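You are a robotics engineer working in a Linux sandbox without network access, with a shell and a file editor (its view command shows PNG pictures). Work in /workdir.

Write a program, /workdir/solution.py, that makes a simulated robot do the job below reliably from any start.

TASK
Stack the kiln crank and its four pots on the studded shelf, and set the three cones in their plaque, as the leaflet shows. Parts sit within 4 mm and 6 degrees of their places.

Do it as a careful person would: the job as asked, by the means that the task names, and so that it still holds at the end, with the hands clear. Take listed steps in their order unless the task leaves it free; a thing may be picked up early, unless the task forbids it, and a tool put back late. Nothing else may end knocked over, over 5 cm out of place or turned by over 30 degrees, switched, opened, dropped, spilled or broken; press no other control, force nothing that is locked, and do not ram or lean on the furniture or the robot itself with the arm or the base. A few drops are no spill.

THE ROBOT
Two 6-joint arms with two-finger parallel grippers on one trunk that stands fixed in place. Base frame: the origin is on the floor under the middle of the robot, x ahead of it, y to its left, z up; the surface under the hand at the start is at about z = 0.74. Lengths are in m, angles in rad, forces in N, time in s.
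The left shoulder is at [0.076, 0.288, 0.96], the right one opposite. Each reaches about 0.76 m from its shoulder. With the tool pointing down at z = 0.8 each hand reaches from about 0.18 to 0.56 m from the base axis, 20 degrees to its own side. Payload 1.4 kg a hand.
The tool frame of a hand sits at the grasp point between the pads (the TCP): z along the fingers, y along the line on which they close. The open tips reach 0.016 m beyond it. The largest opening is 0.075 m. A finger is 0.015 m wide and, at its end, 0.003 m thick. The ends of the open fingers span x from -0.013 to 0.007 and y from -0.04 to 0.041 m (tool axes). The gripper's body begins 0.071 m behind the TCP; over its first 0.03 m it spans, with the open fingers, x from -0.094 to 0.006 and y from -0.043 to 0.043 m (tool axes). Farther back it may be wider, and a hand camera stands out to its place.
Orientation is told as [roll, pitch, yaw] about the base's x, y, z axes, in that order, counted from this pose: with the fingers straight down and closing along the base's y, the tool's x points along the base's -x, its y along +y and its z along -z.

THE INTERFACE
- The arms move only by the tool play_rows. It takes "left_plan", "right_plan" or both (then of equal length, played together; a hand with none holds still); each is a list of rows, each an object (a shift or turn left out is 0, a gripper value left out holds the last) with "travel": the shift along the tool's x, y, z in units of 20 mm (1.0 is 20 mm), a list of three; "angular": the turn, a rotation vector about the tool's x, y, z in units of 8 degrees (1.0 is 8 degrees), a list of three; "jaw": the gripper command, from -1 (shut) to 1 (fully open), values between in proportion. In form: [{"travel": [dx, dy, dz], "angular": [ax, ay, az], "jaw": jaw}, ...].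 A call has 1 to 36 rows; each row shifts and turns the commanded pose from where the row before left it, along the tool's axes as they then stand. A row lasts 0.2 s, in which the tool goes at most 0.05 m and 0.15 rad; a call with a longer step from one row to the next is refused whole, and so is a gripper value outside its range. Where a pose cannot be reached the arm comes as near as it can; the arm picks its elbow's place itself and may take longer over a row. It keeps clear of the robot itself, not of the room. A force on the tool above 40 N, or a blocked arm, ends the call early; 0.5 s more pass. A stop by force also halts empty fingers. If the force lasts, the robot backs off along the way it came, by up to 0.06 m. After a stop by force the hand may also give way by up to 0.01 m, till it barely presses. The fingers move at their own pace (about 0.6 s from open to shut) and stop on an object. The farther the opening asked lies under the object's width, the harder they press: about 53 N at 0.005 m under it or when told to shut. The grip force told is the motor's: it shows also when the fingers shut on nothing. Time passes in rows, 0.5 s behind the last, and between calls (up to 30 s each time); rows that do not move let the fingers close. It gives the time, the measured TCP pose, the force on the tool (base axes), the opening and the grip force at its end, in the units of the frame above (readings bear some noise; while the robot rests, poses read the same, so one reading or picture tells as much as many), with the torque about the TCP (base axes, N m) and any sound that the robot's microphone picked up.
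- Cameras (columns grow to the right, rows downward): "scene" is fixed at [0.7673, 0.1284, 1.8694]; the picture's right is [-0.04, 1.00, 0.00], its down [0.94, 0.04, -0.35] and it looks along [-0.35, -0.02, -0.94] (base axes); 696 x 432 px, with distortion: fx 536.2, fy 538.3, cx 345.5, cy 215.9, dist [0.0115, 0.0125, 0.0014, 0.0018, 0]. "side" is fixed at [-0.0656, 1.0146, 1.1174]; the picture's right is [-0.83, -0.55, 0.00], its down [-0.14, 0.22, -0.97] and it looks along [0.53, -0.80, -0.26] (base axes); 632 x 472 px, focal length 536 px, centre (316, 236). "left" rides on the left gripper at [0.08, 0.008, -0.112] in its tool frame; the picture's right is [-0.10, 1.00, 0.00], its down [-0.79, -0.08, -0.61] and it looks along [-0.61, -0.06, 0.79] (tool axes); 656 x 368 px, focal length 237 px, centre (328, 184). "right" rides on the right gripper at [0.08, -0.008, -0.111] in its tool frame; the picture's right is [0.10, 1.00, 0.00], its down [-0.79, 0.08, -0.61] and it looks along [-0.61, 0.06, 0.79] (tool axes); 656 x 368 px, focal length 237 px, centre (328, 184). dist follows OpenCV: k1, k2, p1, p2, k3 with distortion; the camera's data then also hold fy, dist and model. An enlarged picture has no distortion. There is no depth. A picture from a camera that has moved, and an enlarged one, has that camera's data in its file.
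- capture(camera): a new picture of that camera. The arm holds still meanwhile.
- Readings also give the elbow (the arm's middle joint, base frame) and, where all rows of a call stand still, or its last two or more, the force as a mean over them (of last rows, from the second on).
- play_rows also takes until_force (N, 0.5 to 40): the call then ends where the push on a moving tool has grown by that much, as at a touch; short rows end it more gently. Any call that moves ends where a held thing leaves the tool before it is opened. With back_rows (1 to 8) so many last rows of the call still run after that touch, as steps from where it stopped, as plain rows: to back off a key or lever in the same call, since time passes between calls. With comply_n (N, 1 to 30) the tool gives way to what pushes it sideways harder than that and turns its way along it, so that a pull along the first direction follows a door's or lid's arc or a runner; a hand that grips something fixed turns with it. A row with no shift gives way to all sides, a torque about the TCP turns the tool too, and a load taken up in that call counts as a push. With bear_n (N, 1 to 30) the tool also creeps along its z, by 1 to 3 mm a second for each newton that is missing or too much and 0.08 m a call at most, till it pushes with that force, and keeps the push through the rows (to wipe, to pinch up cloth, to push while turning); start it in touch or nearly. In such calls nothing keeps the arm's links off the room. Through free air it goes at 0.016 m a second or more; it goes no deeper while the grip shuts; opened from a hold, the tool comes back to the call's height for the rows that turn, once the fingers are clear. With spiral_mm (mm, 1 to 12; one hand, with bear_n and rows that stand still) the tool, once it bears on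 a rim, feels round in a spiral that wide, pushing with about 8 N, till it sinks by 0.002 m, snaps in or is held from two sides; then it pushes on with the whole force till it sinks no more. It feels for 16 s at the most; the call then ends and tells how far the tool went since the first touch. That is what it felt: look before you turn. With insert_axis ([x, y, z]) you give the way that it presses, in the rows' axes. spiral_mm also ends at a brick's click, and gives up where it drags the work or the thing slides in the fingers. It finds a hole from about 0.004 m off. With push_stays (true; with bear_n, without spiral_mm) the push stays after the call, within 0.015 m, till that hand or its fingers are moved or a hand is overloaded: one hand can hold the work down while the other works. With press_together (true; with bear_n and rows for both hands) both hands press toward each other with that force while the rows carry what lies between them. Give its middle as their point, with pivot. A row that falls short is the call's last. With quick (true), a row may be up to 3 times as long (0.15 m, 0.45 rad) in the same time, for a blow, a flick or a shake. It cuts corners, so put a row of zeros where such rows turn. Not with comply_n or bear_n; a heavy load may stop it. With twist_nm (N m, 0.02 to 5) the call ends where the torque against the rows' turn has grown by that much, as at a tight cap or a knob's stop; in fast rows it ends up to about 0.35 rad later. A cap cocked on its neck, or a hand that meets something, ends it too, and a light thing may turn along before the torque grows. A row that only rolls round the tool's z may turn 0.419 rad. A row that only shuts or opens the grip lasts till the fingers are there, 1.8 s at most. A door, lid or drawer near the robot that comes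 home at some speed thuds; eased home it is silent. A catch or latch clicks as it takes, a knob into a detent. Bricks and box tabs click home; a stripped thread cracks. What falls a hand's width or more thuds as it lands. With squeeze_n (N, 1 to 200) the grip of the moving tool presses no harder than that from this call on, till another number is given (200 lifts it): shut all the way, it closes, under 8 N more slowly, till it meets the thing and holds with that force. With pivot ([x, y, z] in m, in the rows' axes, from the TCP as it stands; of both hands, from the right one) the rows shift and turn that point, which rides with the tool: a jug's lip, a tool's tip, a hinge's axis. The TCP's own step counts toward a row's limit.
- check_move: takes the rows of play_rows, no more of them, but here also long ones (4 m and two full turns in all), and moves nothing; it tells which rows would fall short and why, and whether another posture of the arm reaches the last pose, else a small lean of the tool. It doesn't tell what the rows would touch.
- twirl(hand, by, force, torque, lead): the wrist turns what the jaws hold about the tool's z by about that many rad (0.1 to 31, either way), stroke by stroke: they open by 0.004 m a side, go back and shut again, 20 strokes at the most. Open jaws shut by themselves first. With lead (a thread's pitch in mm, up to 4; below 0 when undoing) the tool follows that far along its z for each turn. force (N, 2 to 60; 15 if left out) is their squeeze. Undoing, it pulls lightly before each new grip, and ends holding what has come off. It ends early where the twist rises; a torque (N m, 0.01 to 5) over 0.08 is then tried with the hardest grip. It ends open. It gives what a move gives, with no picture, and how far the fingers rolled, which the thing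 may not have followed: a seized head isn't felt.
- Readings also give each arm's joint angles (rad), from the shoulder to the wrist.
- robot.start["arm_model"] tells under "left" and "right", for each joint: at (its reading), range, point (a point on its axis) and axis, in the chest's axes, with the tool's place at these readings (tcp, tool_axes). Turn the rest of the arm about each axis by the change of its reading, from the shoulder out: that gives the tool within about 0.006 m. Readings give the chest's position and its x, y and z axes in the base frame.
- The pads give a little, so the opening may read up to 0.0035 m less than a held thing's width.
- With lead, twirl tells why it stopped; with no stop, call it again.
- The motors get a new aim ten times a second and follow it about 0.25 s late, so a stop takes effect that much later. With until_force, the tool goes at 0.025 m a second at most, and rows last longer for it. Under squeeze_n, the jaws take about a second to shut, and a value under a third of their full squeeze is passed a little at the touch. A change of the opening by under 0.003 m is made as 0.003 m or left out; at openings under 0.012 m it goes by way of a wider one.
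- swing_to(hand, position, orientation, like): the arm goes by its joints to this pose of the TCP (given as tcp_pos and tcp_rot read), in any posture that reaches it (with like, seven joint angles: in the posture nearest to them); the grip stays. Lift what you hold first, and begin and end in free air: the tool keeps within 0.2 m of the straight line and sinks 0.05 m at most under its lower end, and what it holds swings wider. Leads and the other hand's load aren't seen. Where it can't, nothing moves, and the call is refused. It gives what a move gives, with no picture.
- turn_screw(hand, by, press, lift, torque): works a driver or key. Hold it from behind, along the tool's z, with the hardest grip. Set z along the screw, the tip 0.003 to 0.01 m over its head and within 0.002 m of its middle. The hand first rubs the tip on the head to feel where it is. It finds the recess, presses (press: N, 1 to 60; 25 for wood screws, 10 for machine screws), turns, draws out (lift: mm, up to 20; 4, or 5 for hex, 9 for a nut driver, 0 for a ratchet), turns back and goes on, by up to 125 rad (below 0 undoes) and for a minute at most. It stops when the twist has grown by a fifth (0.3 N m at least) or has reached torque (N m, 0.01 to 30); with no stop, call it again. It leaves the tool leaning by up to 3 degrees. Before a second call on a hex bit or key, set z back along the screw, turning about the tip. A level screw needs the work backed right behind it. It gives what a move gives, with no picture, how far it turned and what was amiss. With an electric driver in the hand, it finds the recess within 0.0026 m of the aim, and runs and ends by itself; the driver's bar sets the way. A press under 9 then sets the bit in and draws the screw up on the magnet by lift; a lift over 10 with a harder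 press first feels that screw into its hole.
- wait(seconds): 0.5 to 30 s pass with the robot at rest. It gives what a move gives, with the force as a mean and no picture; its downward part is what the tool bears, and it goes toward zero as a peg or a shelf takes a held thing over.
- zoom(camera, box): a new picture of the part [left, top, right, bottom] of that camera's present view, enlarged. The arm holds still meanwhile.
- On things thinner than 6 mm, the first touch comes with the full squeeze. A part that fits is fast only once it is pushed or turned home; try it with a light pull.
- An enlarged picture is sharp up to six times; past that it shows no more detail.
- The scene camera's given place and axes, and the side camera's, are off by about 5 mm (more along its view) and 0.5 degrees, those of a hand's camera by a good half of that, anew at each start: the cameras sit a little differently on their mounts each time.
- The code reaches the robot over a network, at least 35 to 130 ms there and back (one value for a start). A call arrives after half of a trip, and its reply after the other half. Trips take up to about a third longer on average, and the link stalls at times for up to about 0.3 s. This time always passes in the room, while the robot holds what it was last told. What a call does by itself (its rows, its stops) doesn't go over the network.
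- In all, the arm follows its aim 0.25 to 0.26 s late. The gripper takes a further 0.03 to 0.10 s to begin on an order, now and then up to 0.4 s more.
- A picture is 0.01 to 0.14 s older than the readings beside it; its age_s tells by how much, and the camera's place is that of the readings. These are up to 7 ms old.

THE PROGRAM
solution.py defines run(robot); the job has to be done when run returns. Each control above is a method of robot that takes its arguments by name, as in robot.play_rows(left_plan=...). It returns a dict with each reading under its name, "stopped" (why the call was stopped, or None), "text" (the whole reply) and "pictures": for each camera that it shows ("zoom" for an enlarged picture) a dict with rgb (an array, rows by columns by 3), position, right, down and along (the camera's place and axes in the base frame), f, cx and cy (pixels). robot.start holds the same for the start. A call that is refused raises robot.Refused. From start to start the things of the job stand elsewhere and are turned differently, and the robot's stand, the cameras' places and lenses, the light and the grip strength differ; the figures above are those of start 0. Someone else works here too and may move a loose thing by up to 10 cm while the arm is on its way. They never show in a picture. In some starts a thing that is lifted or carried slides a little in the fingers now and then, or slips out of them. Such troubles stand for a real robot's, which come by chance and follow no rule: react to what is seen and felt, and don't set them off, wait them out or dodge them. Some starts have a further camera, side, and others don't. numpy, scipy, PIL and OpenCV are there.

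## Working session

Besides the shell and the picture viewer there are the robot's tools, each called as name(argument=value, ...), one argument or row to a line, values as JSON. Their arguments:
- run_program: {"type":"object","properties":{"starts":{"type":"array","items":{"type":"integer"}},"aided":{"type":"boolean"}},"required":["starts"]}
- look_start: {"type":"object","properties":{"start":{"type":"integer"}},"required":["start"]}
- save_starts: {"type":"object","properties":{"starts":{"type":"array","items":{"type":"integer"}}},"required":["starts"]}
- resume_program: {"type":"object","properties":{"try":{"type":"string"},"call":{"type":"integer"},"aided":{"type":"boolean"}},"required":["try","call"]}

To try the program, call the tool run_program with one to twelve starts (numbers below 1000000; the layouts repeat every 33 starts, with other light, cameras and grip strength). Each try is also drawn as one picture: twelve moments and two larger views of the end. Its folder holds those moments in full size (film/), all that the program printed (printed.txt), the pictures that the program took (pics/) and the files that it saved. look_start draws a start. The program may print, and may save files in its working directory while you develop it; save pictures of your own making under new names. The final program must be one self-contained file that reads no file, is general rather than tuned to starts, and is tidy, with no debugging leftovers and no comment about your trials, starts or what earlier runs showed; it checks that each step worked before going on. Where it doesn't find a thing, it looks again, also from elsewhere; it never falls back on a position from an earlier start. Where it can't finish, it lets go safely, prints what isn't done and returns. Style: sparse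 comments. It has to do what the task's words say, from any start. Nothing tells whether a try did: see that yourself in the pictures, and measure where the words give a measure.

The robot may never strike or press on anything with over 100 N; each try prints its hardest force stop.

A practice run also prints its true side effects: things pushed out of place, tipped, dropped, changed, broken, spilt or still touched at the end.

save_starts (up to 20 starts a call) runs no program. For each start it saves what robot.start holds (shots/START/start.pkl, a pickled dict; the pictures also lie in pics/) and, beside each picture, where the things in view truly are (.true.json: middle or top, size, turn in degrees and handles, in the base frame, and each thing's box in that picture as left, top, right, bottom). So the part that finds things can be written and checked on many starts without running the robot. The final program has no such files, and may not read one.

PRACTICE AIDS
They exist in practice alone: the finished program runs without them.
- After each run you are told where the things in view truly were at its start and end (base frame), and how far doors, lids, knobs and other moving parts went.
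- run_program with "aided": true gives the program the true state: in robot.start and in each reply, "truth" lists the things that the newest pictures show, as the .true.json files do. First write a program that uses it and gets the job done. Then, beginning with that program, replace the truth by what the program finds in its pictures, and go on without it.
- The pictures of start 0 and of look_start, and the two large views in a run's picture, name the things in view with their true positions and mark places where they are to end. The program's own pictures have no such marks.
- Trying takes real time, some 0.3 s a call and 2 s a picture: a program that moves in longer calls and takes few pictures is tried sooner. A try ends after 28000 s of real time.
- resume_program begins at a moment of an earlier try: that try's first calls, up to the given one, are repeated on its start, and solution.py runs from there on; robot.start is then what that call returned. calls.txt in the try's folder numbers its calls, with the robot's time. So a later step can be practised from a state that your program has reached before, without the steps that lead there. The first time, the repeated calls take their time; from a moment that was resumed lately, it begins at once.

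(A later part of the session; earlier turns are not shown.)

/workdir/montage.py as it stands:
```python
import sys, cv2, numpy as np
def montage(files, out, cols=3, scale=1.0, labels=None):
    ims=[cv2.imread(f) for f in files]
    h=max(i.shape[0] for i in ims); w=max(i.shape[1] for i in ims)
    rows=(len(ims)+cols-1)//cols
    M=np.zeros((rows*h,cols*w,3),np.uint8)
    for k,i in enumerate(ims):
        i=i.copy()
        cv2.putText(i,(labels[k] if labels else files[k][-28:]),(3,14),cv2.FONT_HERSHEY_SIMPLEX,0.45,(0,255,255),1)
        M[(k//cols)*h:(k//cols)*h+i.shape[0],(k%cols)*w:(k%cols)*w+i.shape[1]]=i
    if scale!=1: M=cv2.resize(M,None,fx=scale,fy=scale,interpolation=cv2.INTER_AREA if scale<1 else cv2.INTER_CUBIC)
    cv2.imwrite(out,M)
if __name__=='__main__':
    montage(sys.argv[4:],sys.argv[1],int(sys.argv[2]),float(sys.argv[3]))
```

View /workdir/tmp/leaf2.png

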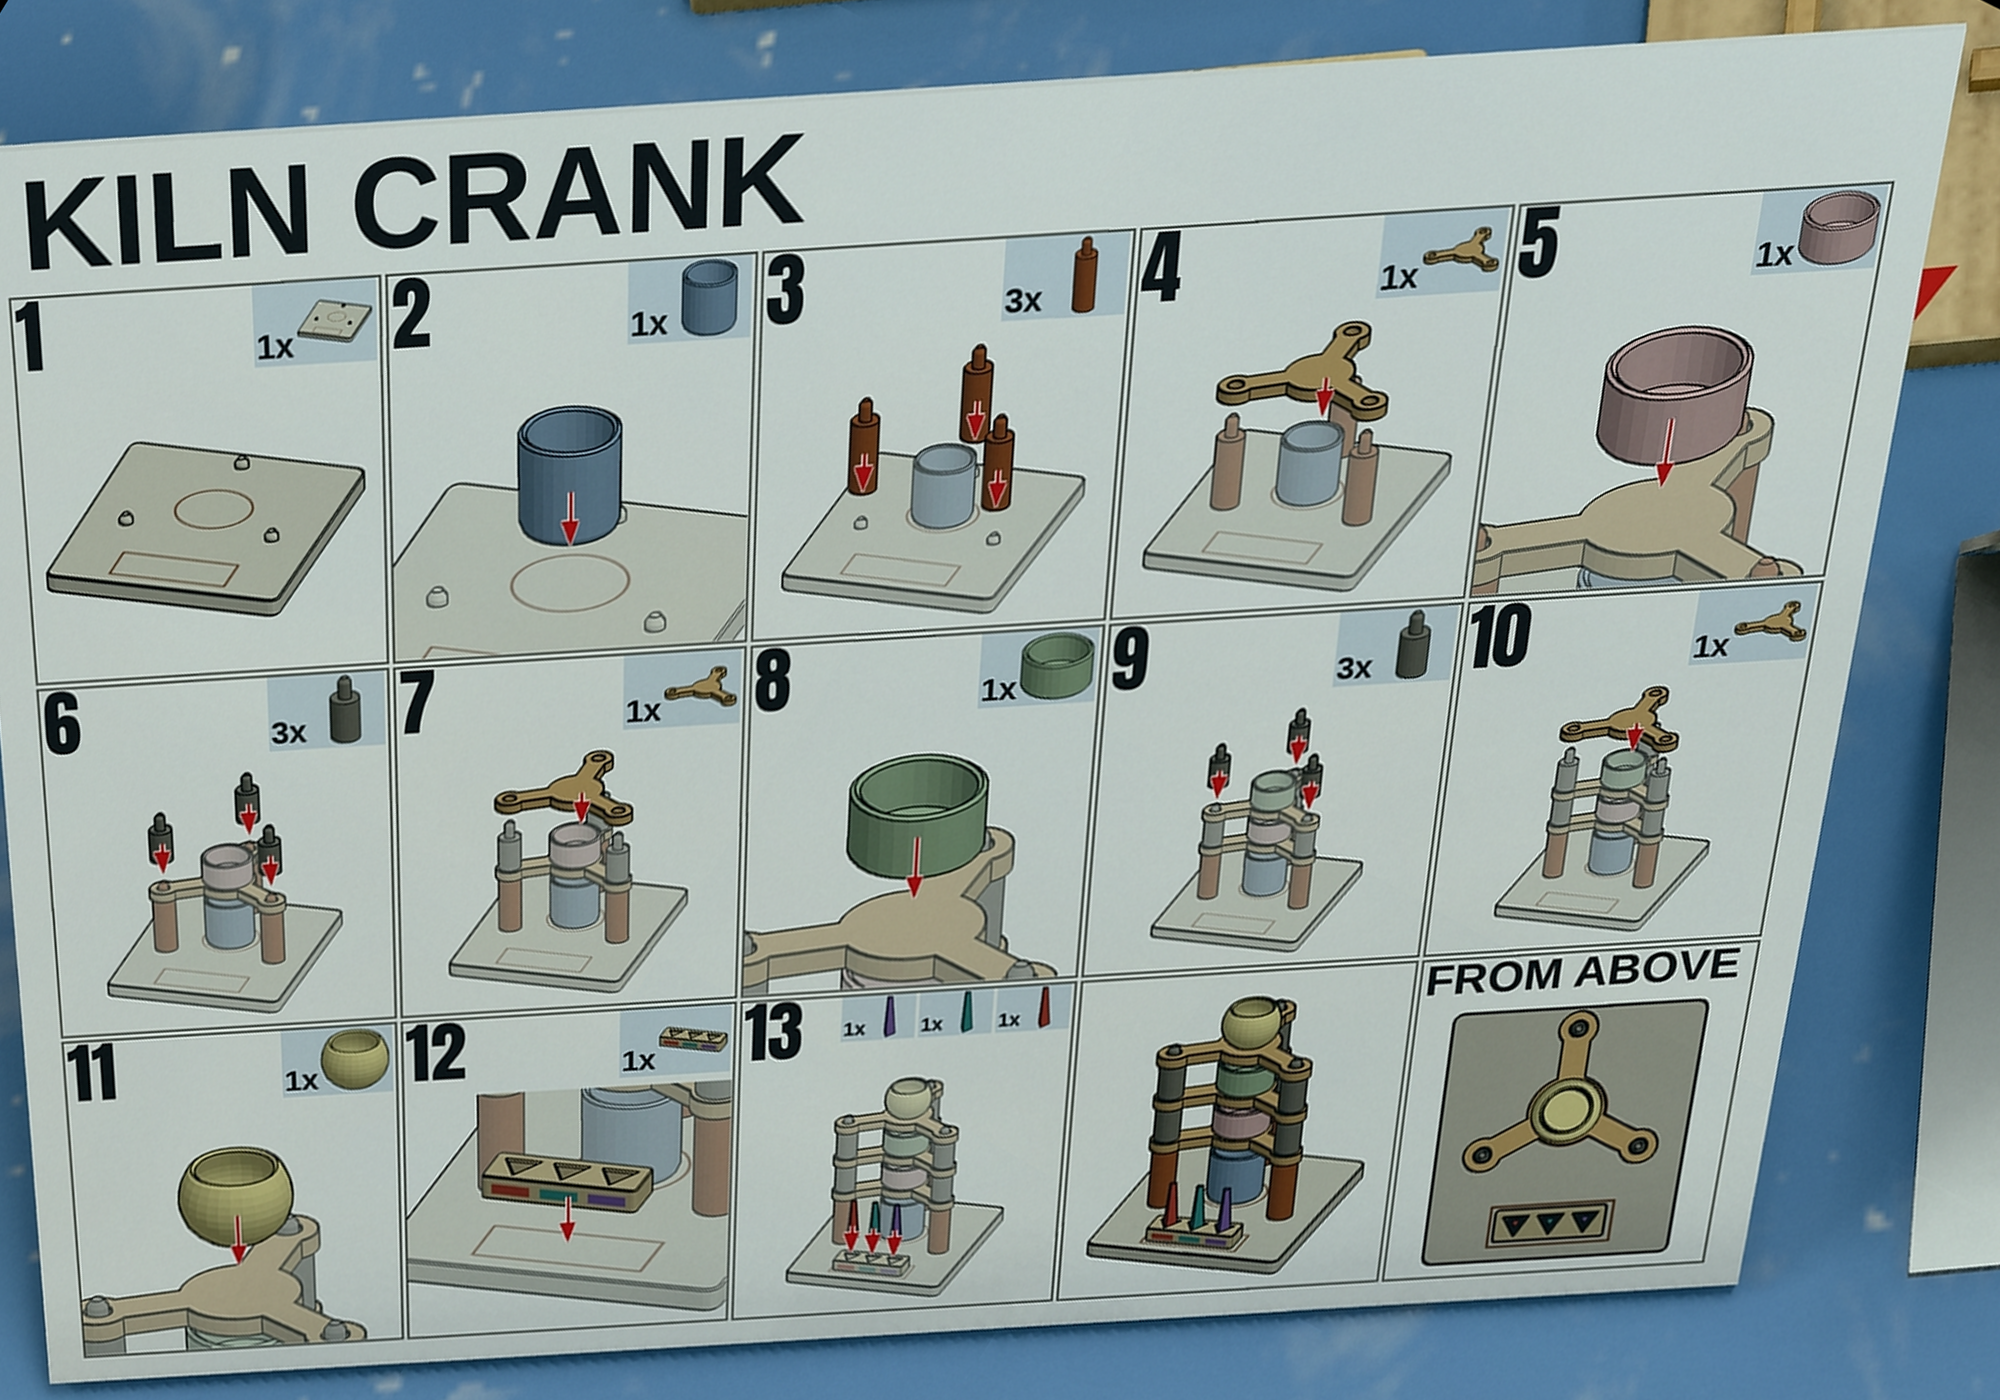

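```bash
cd /workdir
python3 - <<'E'
import pickle,numpy as np
np.set_printoptions(precision=4,suppress=True)
for s in (0,1,13):
    st=pickle.load(open(f'/workdir/shots/{s}/start.pkl','rb'))
    for h in ('left','right'):
        m=st['arm_model'][h]; P=np.array(m['point']);A=np.array(m['axis'])
        R=np.array(m['tool_axes'])
        print(s,h,m['at'],'L1',np.linalg.norm(P[3]-P[1]).round(4),'L2',np.linalg.norm(P[4]-P[3]).round(4),'L3',np.linalg.norm(np.cross(P[5]-P[4],A[5])).round(4), 'tool->p6',R@(P[6]-m['tcp']),'p4',R@(P[4]-m['tcp']))
        u=P[3]-P[1];v=P[4]-P[3]
        print('   elev1',np.arcsin(u[2]/np.linalg.norm(u)).round(4),'elev2',np.arcsin(v[2]/np.linalg.norm(v)).round(4),'az',np.arctan2(u[1],u[0]).round(4),st['chest position'],P[0],P[1])
E
```

```text
0 left [0.62099, 0.41294, 0.0, 1.40953, 1.31737, 1.56765, 0.61854] L1 0.264 L2 0.2523 L3 0.074 tool->p6 [-0.044  0.    -0.131] p4 [-0.0439 -0.0002 -0.2403]
   elev1 1.1581 elev2 -0.0115 az -0.621 [-0.0, -0.0001, 0.9598] [ 0.06    0.3    -0.0409] [0.0763 0.2883 0.    ]
0 right [0.35465, 0.34383, 0.0, 1.50884, 1.28666, 1.56661, 0.35483] L1 0.264 L2 0.2523 L3 0.074 tool->p6 [-0.044  0.    -0.131] p4 [-0.0439  0.0003 -0.2403]
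   elev1 1.2268 elev2 -0.0416 az 0.3544 [-0.0, -0.0001, 0.9598] [ 0.06   -0.3    -0.0409] [ 0.0787 -0.293   0.    ]
1 left [0.79535, 0.3475, 0.0, 1.49959, 1.29015, 1.57376, 0.79273] L1 0.264 L2 0.2523 L3 0.074 tool->p6 [-0.044   0.0001 -0.131 ] p4 [-0.0441  0.0001 -0.2403]
   elev1 1.2234 elev2 -0.0361 az -0.7956 [0.0001, 0.0, 0.9599] [ 0.06    0.3    -0.0409] [0.074  0.2857 0.    ]
1 right [0.41137, 0.06039, 0.0, 1.616, 1.46119, 1.56678, 0.41469] L1 0.264 L2 0.2522 L3 0.0741 tool->p6 [-0.044 -0.    -0.131] p4 [-0.0438  0.0002 -0.2403]
   elev1 1.5104 elev2 0.1348 az 0.4131 [0.0001, 0.0, 0.9599] [ 0.06   -0.3    -0.0409] [ 0.0783 -0.292   0.    ]
13 left [-0.35011, 0.10577, 0.0, 1.80938, 1.23116, 1.58005, -0.35116] L1 0.264 L2 0.2522 L3 0.074 tool->p6 [-0.044 -0.    -0.131] p4 [-0.0438  0.0006 -0.2403]
   elev1 1.4649 elev2 -0.1041 az 0.3512 [0.0, 0.0, 0.9602] [ 0.06    0.3    -0.0409] [0.0788 0.3068 0.    ]
13 right [0.13945, 0.28501, 0.0, 1.58598, 1.26868, 1.57411, 0.14102] L1 0.264 L2 0.2522 L3 0.0741 tool->p6 [-0.044  -0.     -0.1311] p4 [-0.044  -0.0002 -0.2404]
   elev1 1.2859 elev2 -0.0599 az 0.1392 [0.0, 0.0, 0.9602] [ 0.06   -0.3    -0.0409] [ 0.0798 -0.2972  0.    ]
```

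```bash
mkdir -p /workdir/src; cd /workdir; cat > src/kin.py <<'E'
import math
import numpy as np
import cv2
from scipy.spatial.transform import Rotation

R0 = np.diag([-1.0, 1.0, -1.0])
UP = np.array([0.0, 0.0, 1.0])
SIDE = {'left': 1.0, 'right': -1.0}
UPPER, FORE, BEND, WRIST, SHOULDER = 0.264, 0.25224, 0.24017, 0.074, 0.02
TO_WRIST = np.array([-0.044, 0.0, -0.1663])
LOW = np.array([-2.5, -1.535, 0.035, -1.535, -1.535, -2.059])
HIGH = np.array([2.5, 2.059, 3.054, 1.535, 1.535, 2.059])


def rx(a):
    c, s = math.cos(a), math.sin(a)
    return np.array([[1, 0, 0], [0, c, -s], [0, s, c]])


def ry(a):
    c, s = math.cos(a), math.sin(a)
    return np.array([[c, 0, s], [0, 1, 0], [-s, 0, c]])


def rz(a):
    c, s = math.cos(a), math.sin(a)
    return np.array([[c, -s, 0], [s, c, 0], [0, 0, 1]])


def exp(v):
    return cv2.Rodrigues(np.asarray(v, float))[0]


def log(R):
    return Rotation.from_matrix(R).as_rotvec()


def unit(v):
    return v / np.linalg.norm(v)


def wrap(a, period=2 * math.pi):
    return (a + period / 2) % period - period / 2


def tool_rot(yaw, tilt=0.0, roll=0.0):
    """Tool axes with the fingers leaning toward yaw by tilt."""
    return rz(yaw) @ ry(-tilt) @ rx(roll) @ R0


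def read_rot(rpy):
    return rz(rpy[2]) @ ry(rpy[1]) @ rx(rpy[0]) @ R0


def arm_root(hand):
    return np.array([0.06, 0.3 * SIDE[hand], 0.96])


def chain(hand, q):
    """Joint points, joint axes, tool place and tool axes at the six joint angles."""
    A = rz(q[0])
    out, across = A[:, 0], A[:, 1]
    root = arm_root(hand)
    shoulder = root + SHOULDER * out
    elbow = shoulder + UPPER * (math.sin(q[1]) * out + math.cos(q[1]) * UP)
    a = q[1] + q[2] - BEND
    wrist = elbow + FORE * (math.sin(a) * out + math.cos(a) * UP)
    B = A @ ry(q[1] + q[2] + q[3] - math.pi)
    centre = wrist - WRIST * B[:, 2]
    C = B @ rx(q[4])
    R = C @ rz(q[5]) @ R0
    points = np.array([root, shoulder, elbow, wrist, centre, centre])
    axes = np.array([UP, across, across, across, B[:, 0], C[:, 2]])
    return points, axes, centre - R @ TO_WRIST, R


def fk(hand, q):
    return chain(hand, q)[2:]


def jacobian(hand, q):
    points, axes, p, _ = chain(hand, q)
    return np.vstack([np.cross(axes, p - points).T, axes.T])


def ik(hand, p, R):
    """Joint angles for a tool pose (elbow up), or None where it is too far."""
    d = p + R @ TO_WRIST - arm_root(hand)
    az = math.atan2(d[1], d[0])
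    M = rz(-az) @ R @ R0
    lean = math.atan2(M[0, 2], M[2, 2])
    sway = -math.asin(max(-1.0, min(1.0, M[1, 2])))
    roll = math.atan2(M[1, 0], M[1, 1])
    u = math.hypot(d[0], d[1]) - SHOULDER + WRIST * math.sin(lean)
    v = d[2] + WRIST * math.cos(lean)
    c = (u * u + v * v - UPPER ** 2 - FORE ** 2) / (2 * UPPER * FORE)
    if abs(c) > 1:
        return None
    e = math.acos(c)
    q1 = math.atan2(u, v) - math.atan2(FORE * math.sin(e), UPPER + FORE * math.cos(e))
    return np.array([az, q1, e + BEND, lean + math.pi - q1 - e - BEND, sway, roll])


def read_joints(hand, reply):
    j, s = reply[hand + '_joint angles'], SIDE[hand]
    return np.array([-s * j[0], j[1], j[3], j[4], s * (j[5] - math.pi / 2), s * j[6]])
E
python3 - <<'E'
import sys; sys.path.insert(0,'/workdir/src')
from kin import *
import pickle
np.set_printoptions(precision=4,suppress=True)
for s in (0,1,13,19):
    st=pickle.load(open(f'/workdir/shots/{s}/start.pkl','rb'))
    for h in ('left','right'):
        q=read_joints(h,st); p,R=fk(h,q)
        p2,R2=np.array(st[h+'_tcp_pos']),read_rot(st[h+'_tcp_rot'])
        print(s,h,p-p2,log(R@R2.T),ik(h,p2,R2)-q, p2)
E
cat > devlib.py <<'E'
import sys,pickle,time; sys.path.insert(0,'/workdir/src')
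from kin import *
np.set_printoptions(precision=4,suppress=True,linewidth=200)
class Rec:
    def __init__(s,robot):
        s.r=robot; s.log=[]; s.start=robot.start; s.Refused=robot.Refused; s.last=robot.start
        s.cmd={h:(np.array(s.start[h+'_tcp_pos']),read_rot(s.start[h+'_tcp_rot'])) for h in SIDE}
    def call(s,name,tag=None,**kw):
        r=getattr(s.r,name)(**kw)
        rr={k:v for k,v in r.items() if k!='pictures'}
        rr['pictures']={c:{k:v for k,v in p.items() if k!='rgb'} for c,p in r.get('pictures',{}).items()}
        if 'time' in r: s.last=r
        s.log.append(dict(name=name,tag=tag,kw=kw,reply=rr,cmd=dict(s.cmd),last={k:v for k,v in s.last.items() if k!='pictures'}))
        return r
    def pose(s,h): return np.array(s.last[h+'_tcp_pos']),read_rot(s.last[h+'_tcp_rot'])
    def rows(s,h,p,R,n=None,v=0.04,w=0.12,jaw=None):
        p0,R0_=s.cmd[h]; dv=log(R0_.T@R)
        n=n or max(1,int(np.ceil(max(np.linalg.norm(p-p0)/v,np.linalg.norm(dv)/w))))
        rows=[];Rc=R0_
        for i in range(n):
            row=dict(travel=(Rc.T@(p-p0)/n/0.02).tolist(),angular=(np.degrees(dv/n)/8).tolist())
            if jaw is not None: row['jaw']=jaw
            rows.append(row); Rc=Rc@exp(dv/n)
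        s.cmd[h]=(np.array(p,float),R)
        return rows
    def go(s,h,p,R,tag=None,n=None,v=0.04,jaw=None,hold=0,**kw):
        rows=s.rows(h,np.array(p,float),R,n=n,v=v,jaw=jaw)+[{}]*hold
        return s.call('play_rows',tag,**{h+'_plan':rows},**kw)
    def err(s,h):
        p,R=s.pose(h); pc,Rc=s.cmd[h]
        return (p-pc)*1000,np.degrees(log(R@Rc.T))
    def pic(s,cam,name,box=None):
        r=s.call('zoom',name,camera=cam,box=box) if box else s.call('capture',name,camera=cam)
        p=r['pictures']['zoom' if box else cam]
        cv2.imwrite(name+'.png',p['rgb'][:,:,::-1]); return p
    def save(s): pickle.dump(s.log,open('log.pkl','wb'))
def project(p,X):
    d=np.atleast_2d(X)-p['position']; z=d@p['along']
    return np.c_[p['cx']+p['f']*(d@p['right'])/z,p['cy']+p['f']*(d@p['down'])/z]
E
cat > solution.py <<'E'
import sys; sys.path.insert(0,'/workdir')
from devlib import *
def run(robot):
    r=Rec(robot); h='left'
    f=open('out.txt','w')
    def show(t):
        e=r.err(h); q=ik(h,*r.pose(h)); qc=ik(h,*r.cmd[h])
        print(t,r.last['time'],r.pose(h)[0],'err',e[0].round(1),e[1].round(2),'dq',((q-qc)*1000).round(1),r.last[h+'_force'],file=f)
    p,R=r.cmd[h]
    x=r.go(h,p,R); print(x['text'],list(x['pictures']),x.keys(),file=f); show('zero')
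    p=np.array([0.36,0.25,0.92]); R=tool_rot(0)
    r.go(h,p,R); show('go')
    for i in range(2): r.go(h,p,R); show('zero')
    r.call('wait',seconds=2); show('wait')
    for ax in range(3):
        for sg in (1,-1):
            for i in range(7):
                p=p+sg*0.001*np.eye(3)[ax]*(1 if i<5 else 4); r.go(h,p,R); show(f'ax{ax} {sg}')
    # gripper pictures
    sd=robot.start['pictures']['side']
    def look(name):
        u,v=project(sd,r.pose(h)[0]+[0,0,0.1])[0]
        r.pic('side',name,[int(u-130),int(v-100),int(u+130),int(v+100)])
    r.go(h,[0.36,0.36,0.9],tool_rot(-0.55)); show('view'); look('g0')
    r.go(h,[0.36,0.36,0.9],tool_rot(1.02),jaw=-0.3); show('view'); look('g1')
    r.pic('left','h0')
    r.pic('left','h1',[220,90,440,214])
    r.go(h,[0.36,0.36,0.9],tool_rot(1.02),jaw=-1,hold=3); show('view');
    r.pic('left','h2',[273,120,383,182])
    r.save()
E
```

```text
0 left [-0.0003  0.0002 -0.0006] [ 0.0001  0.0025 -0.001 ] [-0.0005 -0.0009 -0.0015  0.0002  0.0014  0.0015] [0.3236 0.0793 0.9588]
0 right [-0.     -0.0004 -0.0002] [-0.0009 -0.0002  0.    ] [ 0.0007  0.0004 -0.0014  0.0009  0.0009 -0.0007] [ 0.3548 -0.1737  0.9576]
1 left [-0.     -0.0001  0.0004] [ 0.0003 -0.0012 -0.002 ] [ 0.0009  0.0003  0.0013 -0.0009 -0.001   0.0011] [0.2705 0.0411 0.9585]
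1 right [ 0.0001  0.     -0.0002] [-0.0001  0.0002  0.001 ] [-0.0001 -0.0005 -0.0002  0.0005 -0.     -0.0009] [ 0.2786 -0.1844  1.017 ]
13 left [ 0.0001  0.0002 -0.0002] [0.0001 0.0003 0.001 ] [-0.0005 -0.0011  0.0004  0.0005 -0.0002 -0.0005] [0.2949 0.4036 0.9563]
13 right [-0.0004  0.      0.    ] [ 0.0011 -0.      0.001 ] [ 0.0002  0.0016 -0.002   0.0006 -0.001  -0.0012] [ 0.3592 -0.2522  0.9579]
19 left [-0.     -0.      0.0005] [ 0.0003 -0.0014  0.    ] [-0.0002  0.0012  0.0008 -0.0007  0.0003  0.0002] [0.2814 0.434  0.9922]
19 right [-0.      0.0002 -0.0001] [ 0.0008  0.0013 -0.    ] [ 0.     -0.0012  0.0008 -0.0006 -0.0011 -0.    ] [ 0.3296 -0.2161  0.959 ]
```

run_program(
  starts=[0],
)

```text
start 0: the program ran to its end; ended at 45 s after 55 calls; force stops 0; side effects: none; picture: runs/005_start0/film.png
truly, at the start (base frame, m): studded kiln shelf middle [0.537, 0.138, 0.752], turned -92.0 degrees; blue sake cup middle [0.566, -0.202, 0.768], turned -83.0 degrees; tall crank pillar middle [0.627, -0.199, 0.785], turned 36.0 degrees; tall crank pillar middle [0.376, -0.079, 0.785], turned 167.0 degrees; tall crank pillar middle [0.359, -0.138, 0.785], turned -26.0 degrees; three-armed setter middle [0.394, 0.339, 0.746], turned -93.0 degrees; pink ramekin middle [0.534, -0.054, 0.755], turned -32.0 degrees; short crank pillar middle [0.306, 0.093, 0.77], turned 108.0 degrees; short crank pillar middle [0.636, -0.016, 0.77], turned 157.0 degrees; short crank pillar middle [0.468, -0.28, 0.77], turned -80.0 degrees; three-armed setter middle [0.564, 0.336, 0.746], turned -90.0 degrees; green ramekin middle [0.358, -0.235, 0.755], turned -145.0 degrees; short crank pillar middle [0.476, -0.144, 0.77], turned -18.0 degrees; short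 crank pillar middle [0.386, 0.114, 0.77], turned -47.0 degrees; short crank pillar middle [0.605, -0.118, 0.77], turned -39.0 degrees; three-armed setter middle [0.518, 0.539, 0.746], turned 27.0 degrees
truly, at the end (base frame, m): studded kiln shelf middle [0.537, 0.138, 0.752], turned -92.0 degrees; blue sake cup middle [0.566, -0.202, 0.768], turned -83.0 degrees; tall crank pillar middle [0.627, -0.199, 0.785], turned 36.0 degrees; tall crank pillar middle [0.376, -0.079, 0.785], turned 167.0 degrees; tall crank pillar middle [0.359, -0.138, 0.785], turned -26.0 degrees; three-armed setter middle [0.394, 0.339, 0.746], turned -93.0 degrees; pink ramekin middle [0.534, -0.054, 0.755], turned -32.0 degrees; short crank pillar middle [0.306, 0.093, 0.77], turned 108.0 degrees; short crank pillar middle [0.636, -0.016, 0.77], turned 157.0 degrees; short crank pillar middle [0.468, -0.28, 0.77], turned -80.0 degrees; three-armed setter middle [0.564, 0.336, 0.746], turned -90.0 degrees; green ramekin middle [0.358, -0.235, 0.755], turned -145.0 degrees; short crank pillar middle [0.476, -0.144, 0.77], turned -18.0 degrees; short crank pillar middle [0.386, 0.114, 0.77], turned -47.0 degrees; short crank pillar middle [0.605, -0.118, 0.77], turned -39.0 degrees; three-armed setter middle [0.518, 0.539, 0.746], turned 27.0 degrees
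```

```bash
cd /workdir/runs/005_start0; cat out.txt | cut -c1-190; ls pics | wc -l; python3 ../../montage.py ../../tmp/m1.png 3 1 g0.png g1.png h0.png h1.png h2.png
```

```text
time: 0.8
left_tcp_pos: [0.3236, 0.0793, 0.9588]
left_tcp_rot: [-0.003, 0.0, -0.003]
left_force: [0.0, 0.3, 0.1]
left_mean force: [-0.19, 0.12, -0.36]
left_wrist_torque: [0.03, 0.02, 0.02]
left_width: 0.0749
left_finger_force: 0.1
left_joint angles: [0.621, 0.414, 0.0, 1.41, 1.318, 1.567, 0.618]
left_elbow: [0.1619, 0.2269, 1.2018]
right_tcp_pos: [0.3549, -0.1738, 0.9576]
right_tcp_rot: [0.005, 0.0, 0.0]
right_force: [0.0, -1.2, -1.2]
right_mean force: [0.02, 0.31, -0.09]
right_wrist_torque: [0.01, 0.04, 0.02]
right_width: 0.0749
right_finger_force: 0.0
right_joint angles: [0.354, 0.344, 0.0, 1.51, 1.286, 1.567, 0.354]
right_elbow: [0.1619, -0.262, 1.209]
left joints allow a turn about the tool's z of: [2.793, -1.396]
chest position: [-0.0, -0.0001, 0.9598]
chest axes: [[1.0, 0.0, 0.0], [0.0, 1.0, 0.0], [0.0, 0.0, 1.0]] [] dict_keys(['stopped', 'text', 'time', 'left_tcp_pos', 'left_tcp_rot', 'left_force', 'left_mean force', 'left_wrist_torque',
zero 0.8 [0.3236 0.0793 0.9588] err [0. 0. 0.] [ 0.   -0.   -0.06] dq [-0.1  0.1 -0.2  0.  -0.  -0.9] [0.0, 0.3, 0.1]
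go 2.4 [0.361  0.2515 0.9199] err [ 1.   1.5 -0.1] [ 0.17 -0.11  0.  ] dq [ 3.1  1.5 -2.  -1.1  3.3 -3.1] [-0.3, -1.2, -0.7]
zero 3.1 [0.3609 0.2511 0.9198] err [ 0.9  1.1 -0.2] [ 0.17 -0.11  0.  ] dq [ 1.9  1.4 -1.4 -1.5  3.3 -1.9] [0.5, 0.9, 0.3]
zero 3.9 [0.3609 0.2511 0.9198] err [ 0.9  1.1 -0.2] [ 0.17 -0.11  0.  ] dq [ 1.9  1.4 -1.4 -1.5  3.3 -1.9] [-0.2, -0.2, -0.4]
wait 6.5 [0.3609 0.2511 0.9198] err [ 0.9  1.1 -0.2] [ 0.17 -0.11  0.  ] dq [ 1.9  1.4 -1.4 -1.5  3.3 -1.9] [-0.3, 0.2, -0.1]
ax0 1 7.2 [0.3609 0.2513 0.9197] err [-0.1  1.3 -0.3] [ 0.17 -0.11  0.  ] dq [ 2.1 -2.3  3.9 -3.2  3.3 -2.1] [-0.8, -0.4, -0.1]
ax0 1 8.0 [0.3615 0.2513 0.92  ] err [-0.5  1.3  0. ] [ 0.17 -0.11  0.  ] dq [ 1.9 -4.   5.  -2.5  3.3 -1.9] [-1.8, 0.1, -0.5]
ax0 1 8.8 [0.3624 0.2514 0.9204] err [-0.6  1.4  0.4] [ 0.17 -0.23  0.  ] dq [ 2.  -6.6  6.4 -3.4  3.5 -2. ] [-0.1, -0.6, 0.0]
ax0 1 9.5 [0.3637 0.2514 0.9206] err [-0.3  1.4  0.6] [ 0.17 -0.11  0.11] dq [ 2.5 -3.8  2.3 -0.1  3.3 -0.5] [-2.2, 0.5, -1.4]
ax0 1 10.3 [0.3648 0.2511 0.9205] err [-0.2  1.1  0.5] [ 0.17 -0.11  0.11] dq [ 1.7 -3.2  1.9 -0.3  3.3  0.3] [-2.5, -0.3, 0.0]
ax0 1 11.1 [0.3691 0.2508 0.9202] err [0.1 0.8 0.2] [ 0.17 -0.11  0.  ] dq [ 0.7 -1.7  1.1 -1.   3.2 -0.7] [-3.7, -0.6, -1.1]
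ax0 1 11.8 [0.3724 0.2505 0.9196] err [-0.6  0.5 -0.4] [ 0.23 -0.11 -0.17] dq [-1.2 -3.5  6.1 -4.   4.2 -1.8] [-4.3, 1.0, -1.1]
ax0 -1 12.6 [0.3727 0.2511 0.92  ] err [0.7 1.1 0. ] [ 0.23 -0.23 -0.11] dq [ 1.  -1.1  0.9 -3.1  4.5 -3. ] [-0.3, -0.1, 0.4]
ax0 -1 13.3 [0.3727 0.2512 0.9199] err [ 1.7  1.2 -0.1] [ 0.23 -0.23 -0.11] dq [ 1.6  2.6 -3.9 -2.2  4.5 -3.6] [-0.6, -0.9, -0.3]
ax0 -1 14.1 [0.3703 0.2513 0.9187] err [ 0.3  1.3 -1.3] [ 0.23  0.11 -0.11] dq [ 1.8  3.8  0.4 -1.7  3.7 -3.8] [1.5, 0.4, -0.3]
ax0 -1 14.8 [0.3698 0.2512 0.9185] err [ 0.8  1.2 -1.5] [ 0.23  0.17 -0.11] dq [ 1.7  6.8 -2.6 -0.6  3.6 -3.7] [0.7, -0.8, -0.1]
ax0 -1 15.6 [0.3686 0.2507 0.9187] err [ 0.6  0.7 -1.3] [ 0.23  0.17 -0.17] dq [ 0.2  6.2 -2.6 -0.1  3.5 -3.2] [3.4, -0.6, 1.1]
ax0 -1 16.4 [0.3644 0.252  0.9189] err [ 0.4  2.  -1.1] [ 0.29  0.29 -0.12] dq [ 3.5  6.6 -3.5  2.5  4.3 -5.5] [1.7, 0.7, -0.4]
ax0 -1 17.1 [0.3599 0.2523 0.919 ] err [-0.1  2.3 -1. ] [ 0.29  0.29 -0.23] dq [ 4.   4.5 -1.   2.2  4.3 -8. ] [0.8, 0.6, 0.5]
ax1 1 17.9 [0.3599 0.2523 0.9189] err [-0.1  1.3 -1.1] [ 0.29  0.29 -0.23] dq [ 1.1  5.1 -1.4  1.9  4.3 -5.1] [0.8, -0.2, 0.5]
ax1 1 18.7 [0.3599 0.2536 0.9181] err [-0.1  1.6 -1.9] [ 0.29  0.29 -0.12] dq [ 2.2  5.6  1.2 -1.2  4.3 -4.2] [1.1, -1.0, 0.5]
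ax1 1 19.4 [0.3598 0.254  0.9182] err [-0.2  1.  -1.8] [ 0.29  0.29 -0.12] dq [ 0.5  5.4  1.  -0.8  4.3 -2.5] [1.3, -0.2, 0.8]
ax1 1 20.2 [0.36   0.2549 0.9186] err [ 0.   0.9 -1.4] [ 0.29  0.17 -0.12] dq [ 0.1  4.   0.8 -1.3  4.6 -2.1] [0.5, 0.1, 0.5]
ax1 1 20.9 [0.36   0.2564 0.9185] err [ 0.   1.4 -1.5] [ 0.29  0.17 -0.12] dq [ 1.6  3.9  1.5 -1.8  4.6 -3.6] [1.3, 0.2, 0.2]
ax1 1 21.7 [0.3601 0.2598 0.9185] err [ 0.1  0.8 -1.5] [ 0.29  0.29 -0.12] dq [-0.   6.4 -1.5  0.6  4.4 -2. ] [1.4, -0.3, 0.6]
ax1 1 22.5 [0.3598 0.2633 0.9182] err [-0.2  0.3 -1.8] [ 0.29  0.4  -0.  ] dq [-1.2  7.5 -1.4  1.4  4.2  1.2] [1.3, -0.5, -0.6]
ax1 -1 23.2 [0.3596 0.2632 0.9183] err [-0.4  1.2 -1.7] [ 0.29  0.4  -0.  ] dq [ 1.3  6.3 -0.2  1.4  4.2 -1.3] [-0.9, -0.1, -1.7]
ax1 -1 24.0 [0.3597 0.2627 0.9185] err [-0.3  1.7 -1.5] [ 0.29  0.4  -0.12] dq [ 2.5  6.4 -1.1  2.2  4.2 -4.5] [0.7, 0.1, -0.2]
ax1 -1 24.8 [0.3597 0.2624 0.9185] err [-0.3  2.4 -1.5] [ 0.29  0.4  -0.23] dq [ 4.3  6.1 -0.7  2.1  4.2 -8.3] [-0.1, -0.4, 0.0]
ax1 -1 25.5 [0.3596 0.2618 0.9184] err [-0.4  2.8 -1.6] [ 0.29  0.4  -0.23] dq [ 5.4  5.6  0.3  1.6  4.2 -9.4] [0.8, -0.1, -0.2]
ax1 -1 26.3 [0.3595 0.2612 0.9186] err [-0.5  3.2 -1.4] [ 0.29  0.4  -0.23] dq [  6.5   4.9   0.5   2.1   4.2 -10.5] [-0.2, -0.3, -0.4]
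ax1 -1 27.1 [0.3591 0.2574 0.9186] err [-0.9  3.4 -1.4] [ 0.23  0.29 -0.17] dq [  7.4   1.3   4.9  -0.7   3.4 -10.4] [-0.4, 0.7, -1.2]
ax1 -1 27.8 [0.359  0.2528 0.9186] err [-1.   2.8 -1.4] [ 0.23  0.29 -0.17] dq [ 5.6  1.1  5.1 -0.7  3.3 -8.6] [-0.6, 0.6, -0.7]
ax2 1 28.6 [0.3583 0.2523 0.9191] err [-1.7  2.3 -1.9] [ 0.23  0.29 -0.17] dq [ 3.9 -0.8  9.7 -3.4  3.3 -6.9] [0.3, 0.3, -0.6]
ax2 1 29.4 [0.3588 0.2524 0.9201] err [-1.2  2.4 -1.9] [ 0.23  0.29 -0.17] dq [ 4.4  0.9  7.4 -2.8  3.3 -7.4] [-0.4, 0.3, -0.1]
ax2 1 30.1 [0.3596 0.2523 0.9215] err [-0.4  2.3 -1.5] [ 0.23  0.17 -0.17] dq [ 4.3  1.7  4.3 -2.5  3.6 -7.3] [-0.2, 0.2, -0.7]
ax2 1 30.9 [0.3594 0.2523 0.9215] err [-0.6  2.3 -2.5] [ 0.23  0.17 -0.17] dq [ 4.2  1.7  8.4 -6.6  3.6 -7.2] [-0.3, 0.2, 0.0]
ax2 1 31.7 [0.3591 0.2521 0.9221] err [-0.9  2.1 -2.9] [ 0.23  0.29 -0.17] dq [ 3.7  2.8  8.9 -6.2  3.3 -6.7] [0.1, 0.8, -1.0]
ax2 1 32.4 [0.3595 0.2525 0.9264] err [-0.5  2.5 -2.6] [ 0.23  0.29 -0.12] dq [ 5.1  3.7  6.5 -4.7  3.3 -7.1] [-1.0, -0.1, -0.7]
ax2 1 33.2 [0.3599 0.2517 0.9308] err [-0.1  1.7 -2.2] [ 0.23  0.17 -0.17] dq [ 2.7  3.4  4.9 -4.8  3.5 -5.7] [-0.7, 0.2, -0.8]
ax2 -1 33.9 [0.3602 0.2518 0.9306] err [ 0.2  1.8 -1.4] [ 0.23  0.17 -0.17] dq [ 3.1  4.   0.9 -1.4  3.5 -6.1] [0.9, -0.6, -0.5]
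ax2 -1 34.7 [0.3596 0.2516 0.9297] err [-0.4  1.6 -1.3] [ 0.23  0.17 -0.17] dq [ 2.3  1.8  3.4 -1.7  3.5 -5.3] [1.0, -0.1, 0.6]
ax2 -1 35.5 [0.3601 0.2516 0.9295] err [ 0.1  1.6 -0.5] [ 0.17  0.11 -0.23] dq [ 2.8  2.2 -0.5  0.7  2.7 -6.8] [0.7, -0.6, 0.6]
ax2 -1 36.2 [0.3606 0.2518 0.9291] err [0.6 1.8 0.1] [ 0.17 -0.   -0.23] dq [ 3.4  1.7 -2.6  1.3  3.  -7.4] [0.9, 0.9, 0.8]
ax2 -1 37.0 [0.36   0.2519 0.9276] err [ 0.   1.9 -0.4] [ 0.17  0.11 -0.23] dq [ 3.6  1.6 -0.1  0.9  2.7 -7.6] [0.8, -0.8, -0.3]
ax2 -1 37.8 [0.3613 0.2523 0.925 ] err [1.3 2.3 1. ] [ 0.11 -0.29 -0.11] dq [ 5.5 -1.4 -3.  -0.2  2.7 -7.5] [-1.0, -0.3, 0.3]
ax2 -1 38.5 [0.3613 0.2521 0.9213] err [1.3 2.1 1.3] [ 0.11 -0.29 -0.11] dq [ 5.  -1.6 -4.   0.9  2.7 -7. ] [-1.1, 0.0, 0.9]
view 40.1 [0.3609 0.3597 0.8994] err [ 0.9 -0.3 -0.6] [0.05 0.3  0.  ] dq [-1.9  8.5 -7.9  4.6  1.5  1.9] [0.7, 0.0, 0.2]
view 43.5 [0.3601 0.3597 0.8983] err [ 0.1 -0.3 -1.7] [-0.24  0.15 -0.11] dq [ 0.5  5.6  0.6 -2.4 -3.3 -2.5] [0.6, 0.8, -0.7]
view 45.4 [0.3594 0.3597 0.8985] err [-0.6 -0.3 -1.5] [-0.28  0.31  0.06] dq [ 1.3  5.2  0.7  0.7 -3.2 -0.3] [-0.2, -0.2, 0.3]
18
```

View /workdir/tmp/m1.png

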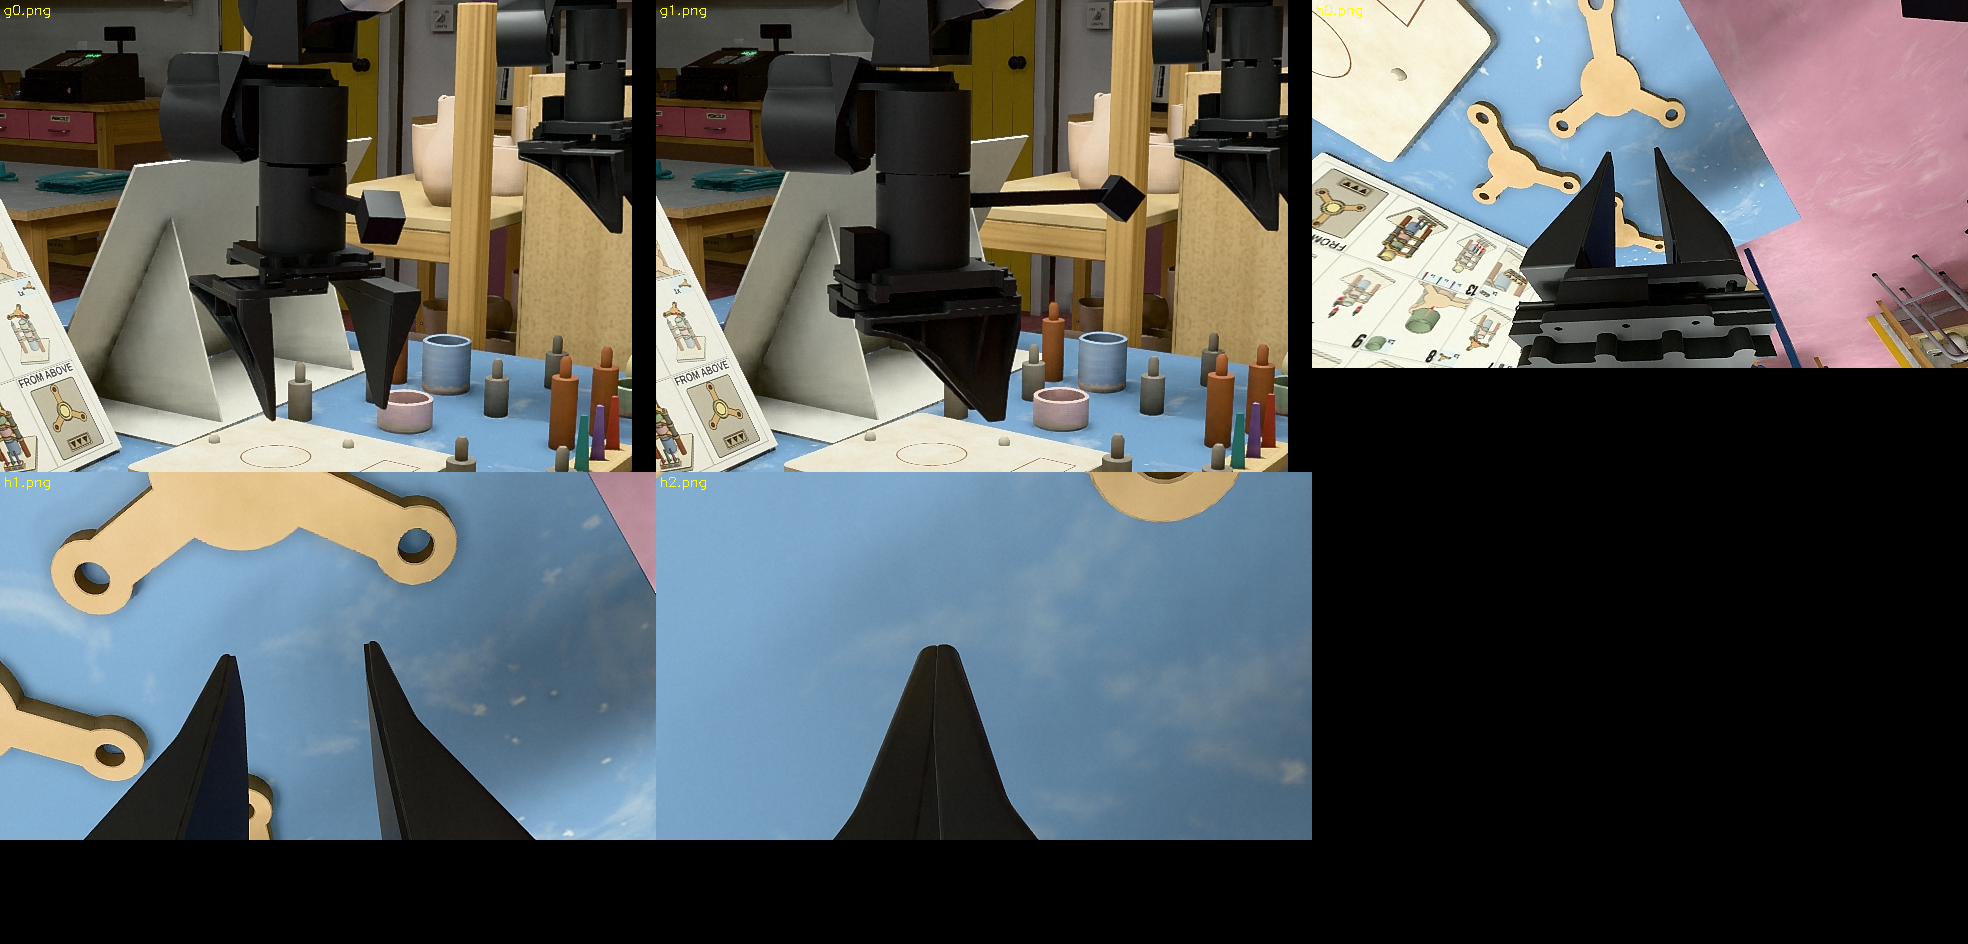

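```bash
cd /workdir
cat > ortho0.py <<'E'
import pickle,cv2,numpy as np,sys
def ortho(p,z=0.74,res=0.004,x0=-0.2,x1=1.2,y0=-0.9,y1=1.0):
    xs=np.arange(x1,x0,-res); ys=np.arange(y1,y0,-res)
    X,Y=np.meshgrid(xs,ys,indexing='ij'); d=np.stack([X,Y,X*0+z],-1)-p['position']
    zz=d@p['along']; a=d@p['right']/zz; b=d@p['down']/zz
    if 'dist' in p:
        k1,k2,p1,p2,k3=p['dist']; r2=a*a+b*b; k=1+k1*r2+k2*r2*r2
        a,b=a*k+2*p1*a*b+p2*(r2+2*a*a), b*k+p1*(r2+2*b*b)+2*p2*a*b
    im=cv2.remap(p['rgb'][:,:,::-1].copy(),(p['cx']+p['f']*a-.5).astype('f4'),(p['cy']+p.get('fy',p['f'])*b-.5).astype('f4'),cv2.INTER_LINEAR)
    return im,xs,ys
if __name__=='__main__':
    L=[]
    for s in map(int,sys.argv[1:]):
        st=pickle.load(open(f'shots/{s}/start.pkl','rb'))
        im,xs,ys=ortho(st['pictures']['scene'])
        for x in (0,0.25,0.5,0.75,1.0): i=int((1.2-x)/0.004); im[i,::3]=(0,255,255)
        for y in (-0.5,0,0.5): j=int((1.0-y)/0.004); im[::3,j]=(0,255,255)
        cv2.putText(im,str(s),(3,16),0,0.6,(0,255,0),2); L.append(im)
    cv2.imwrite('tmp/m1.png',np.vstack([np.hstack(L[i:i+4]) for i in range(0,len(L),4)]))
E
python3 ortho0.py 3 4 7 8 12 13 16 17 18 21 26 27
```

```text
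(no output)
```

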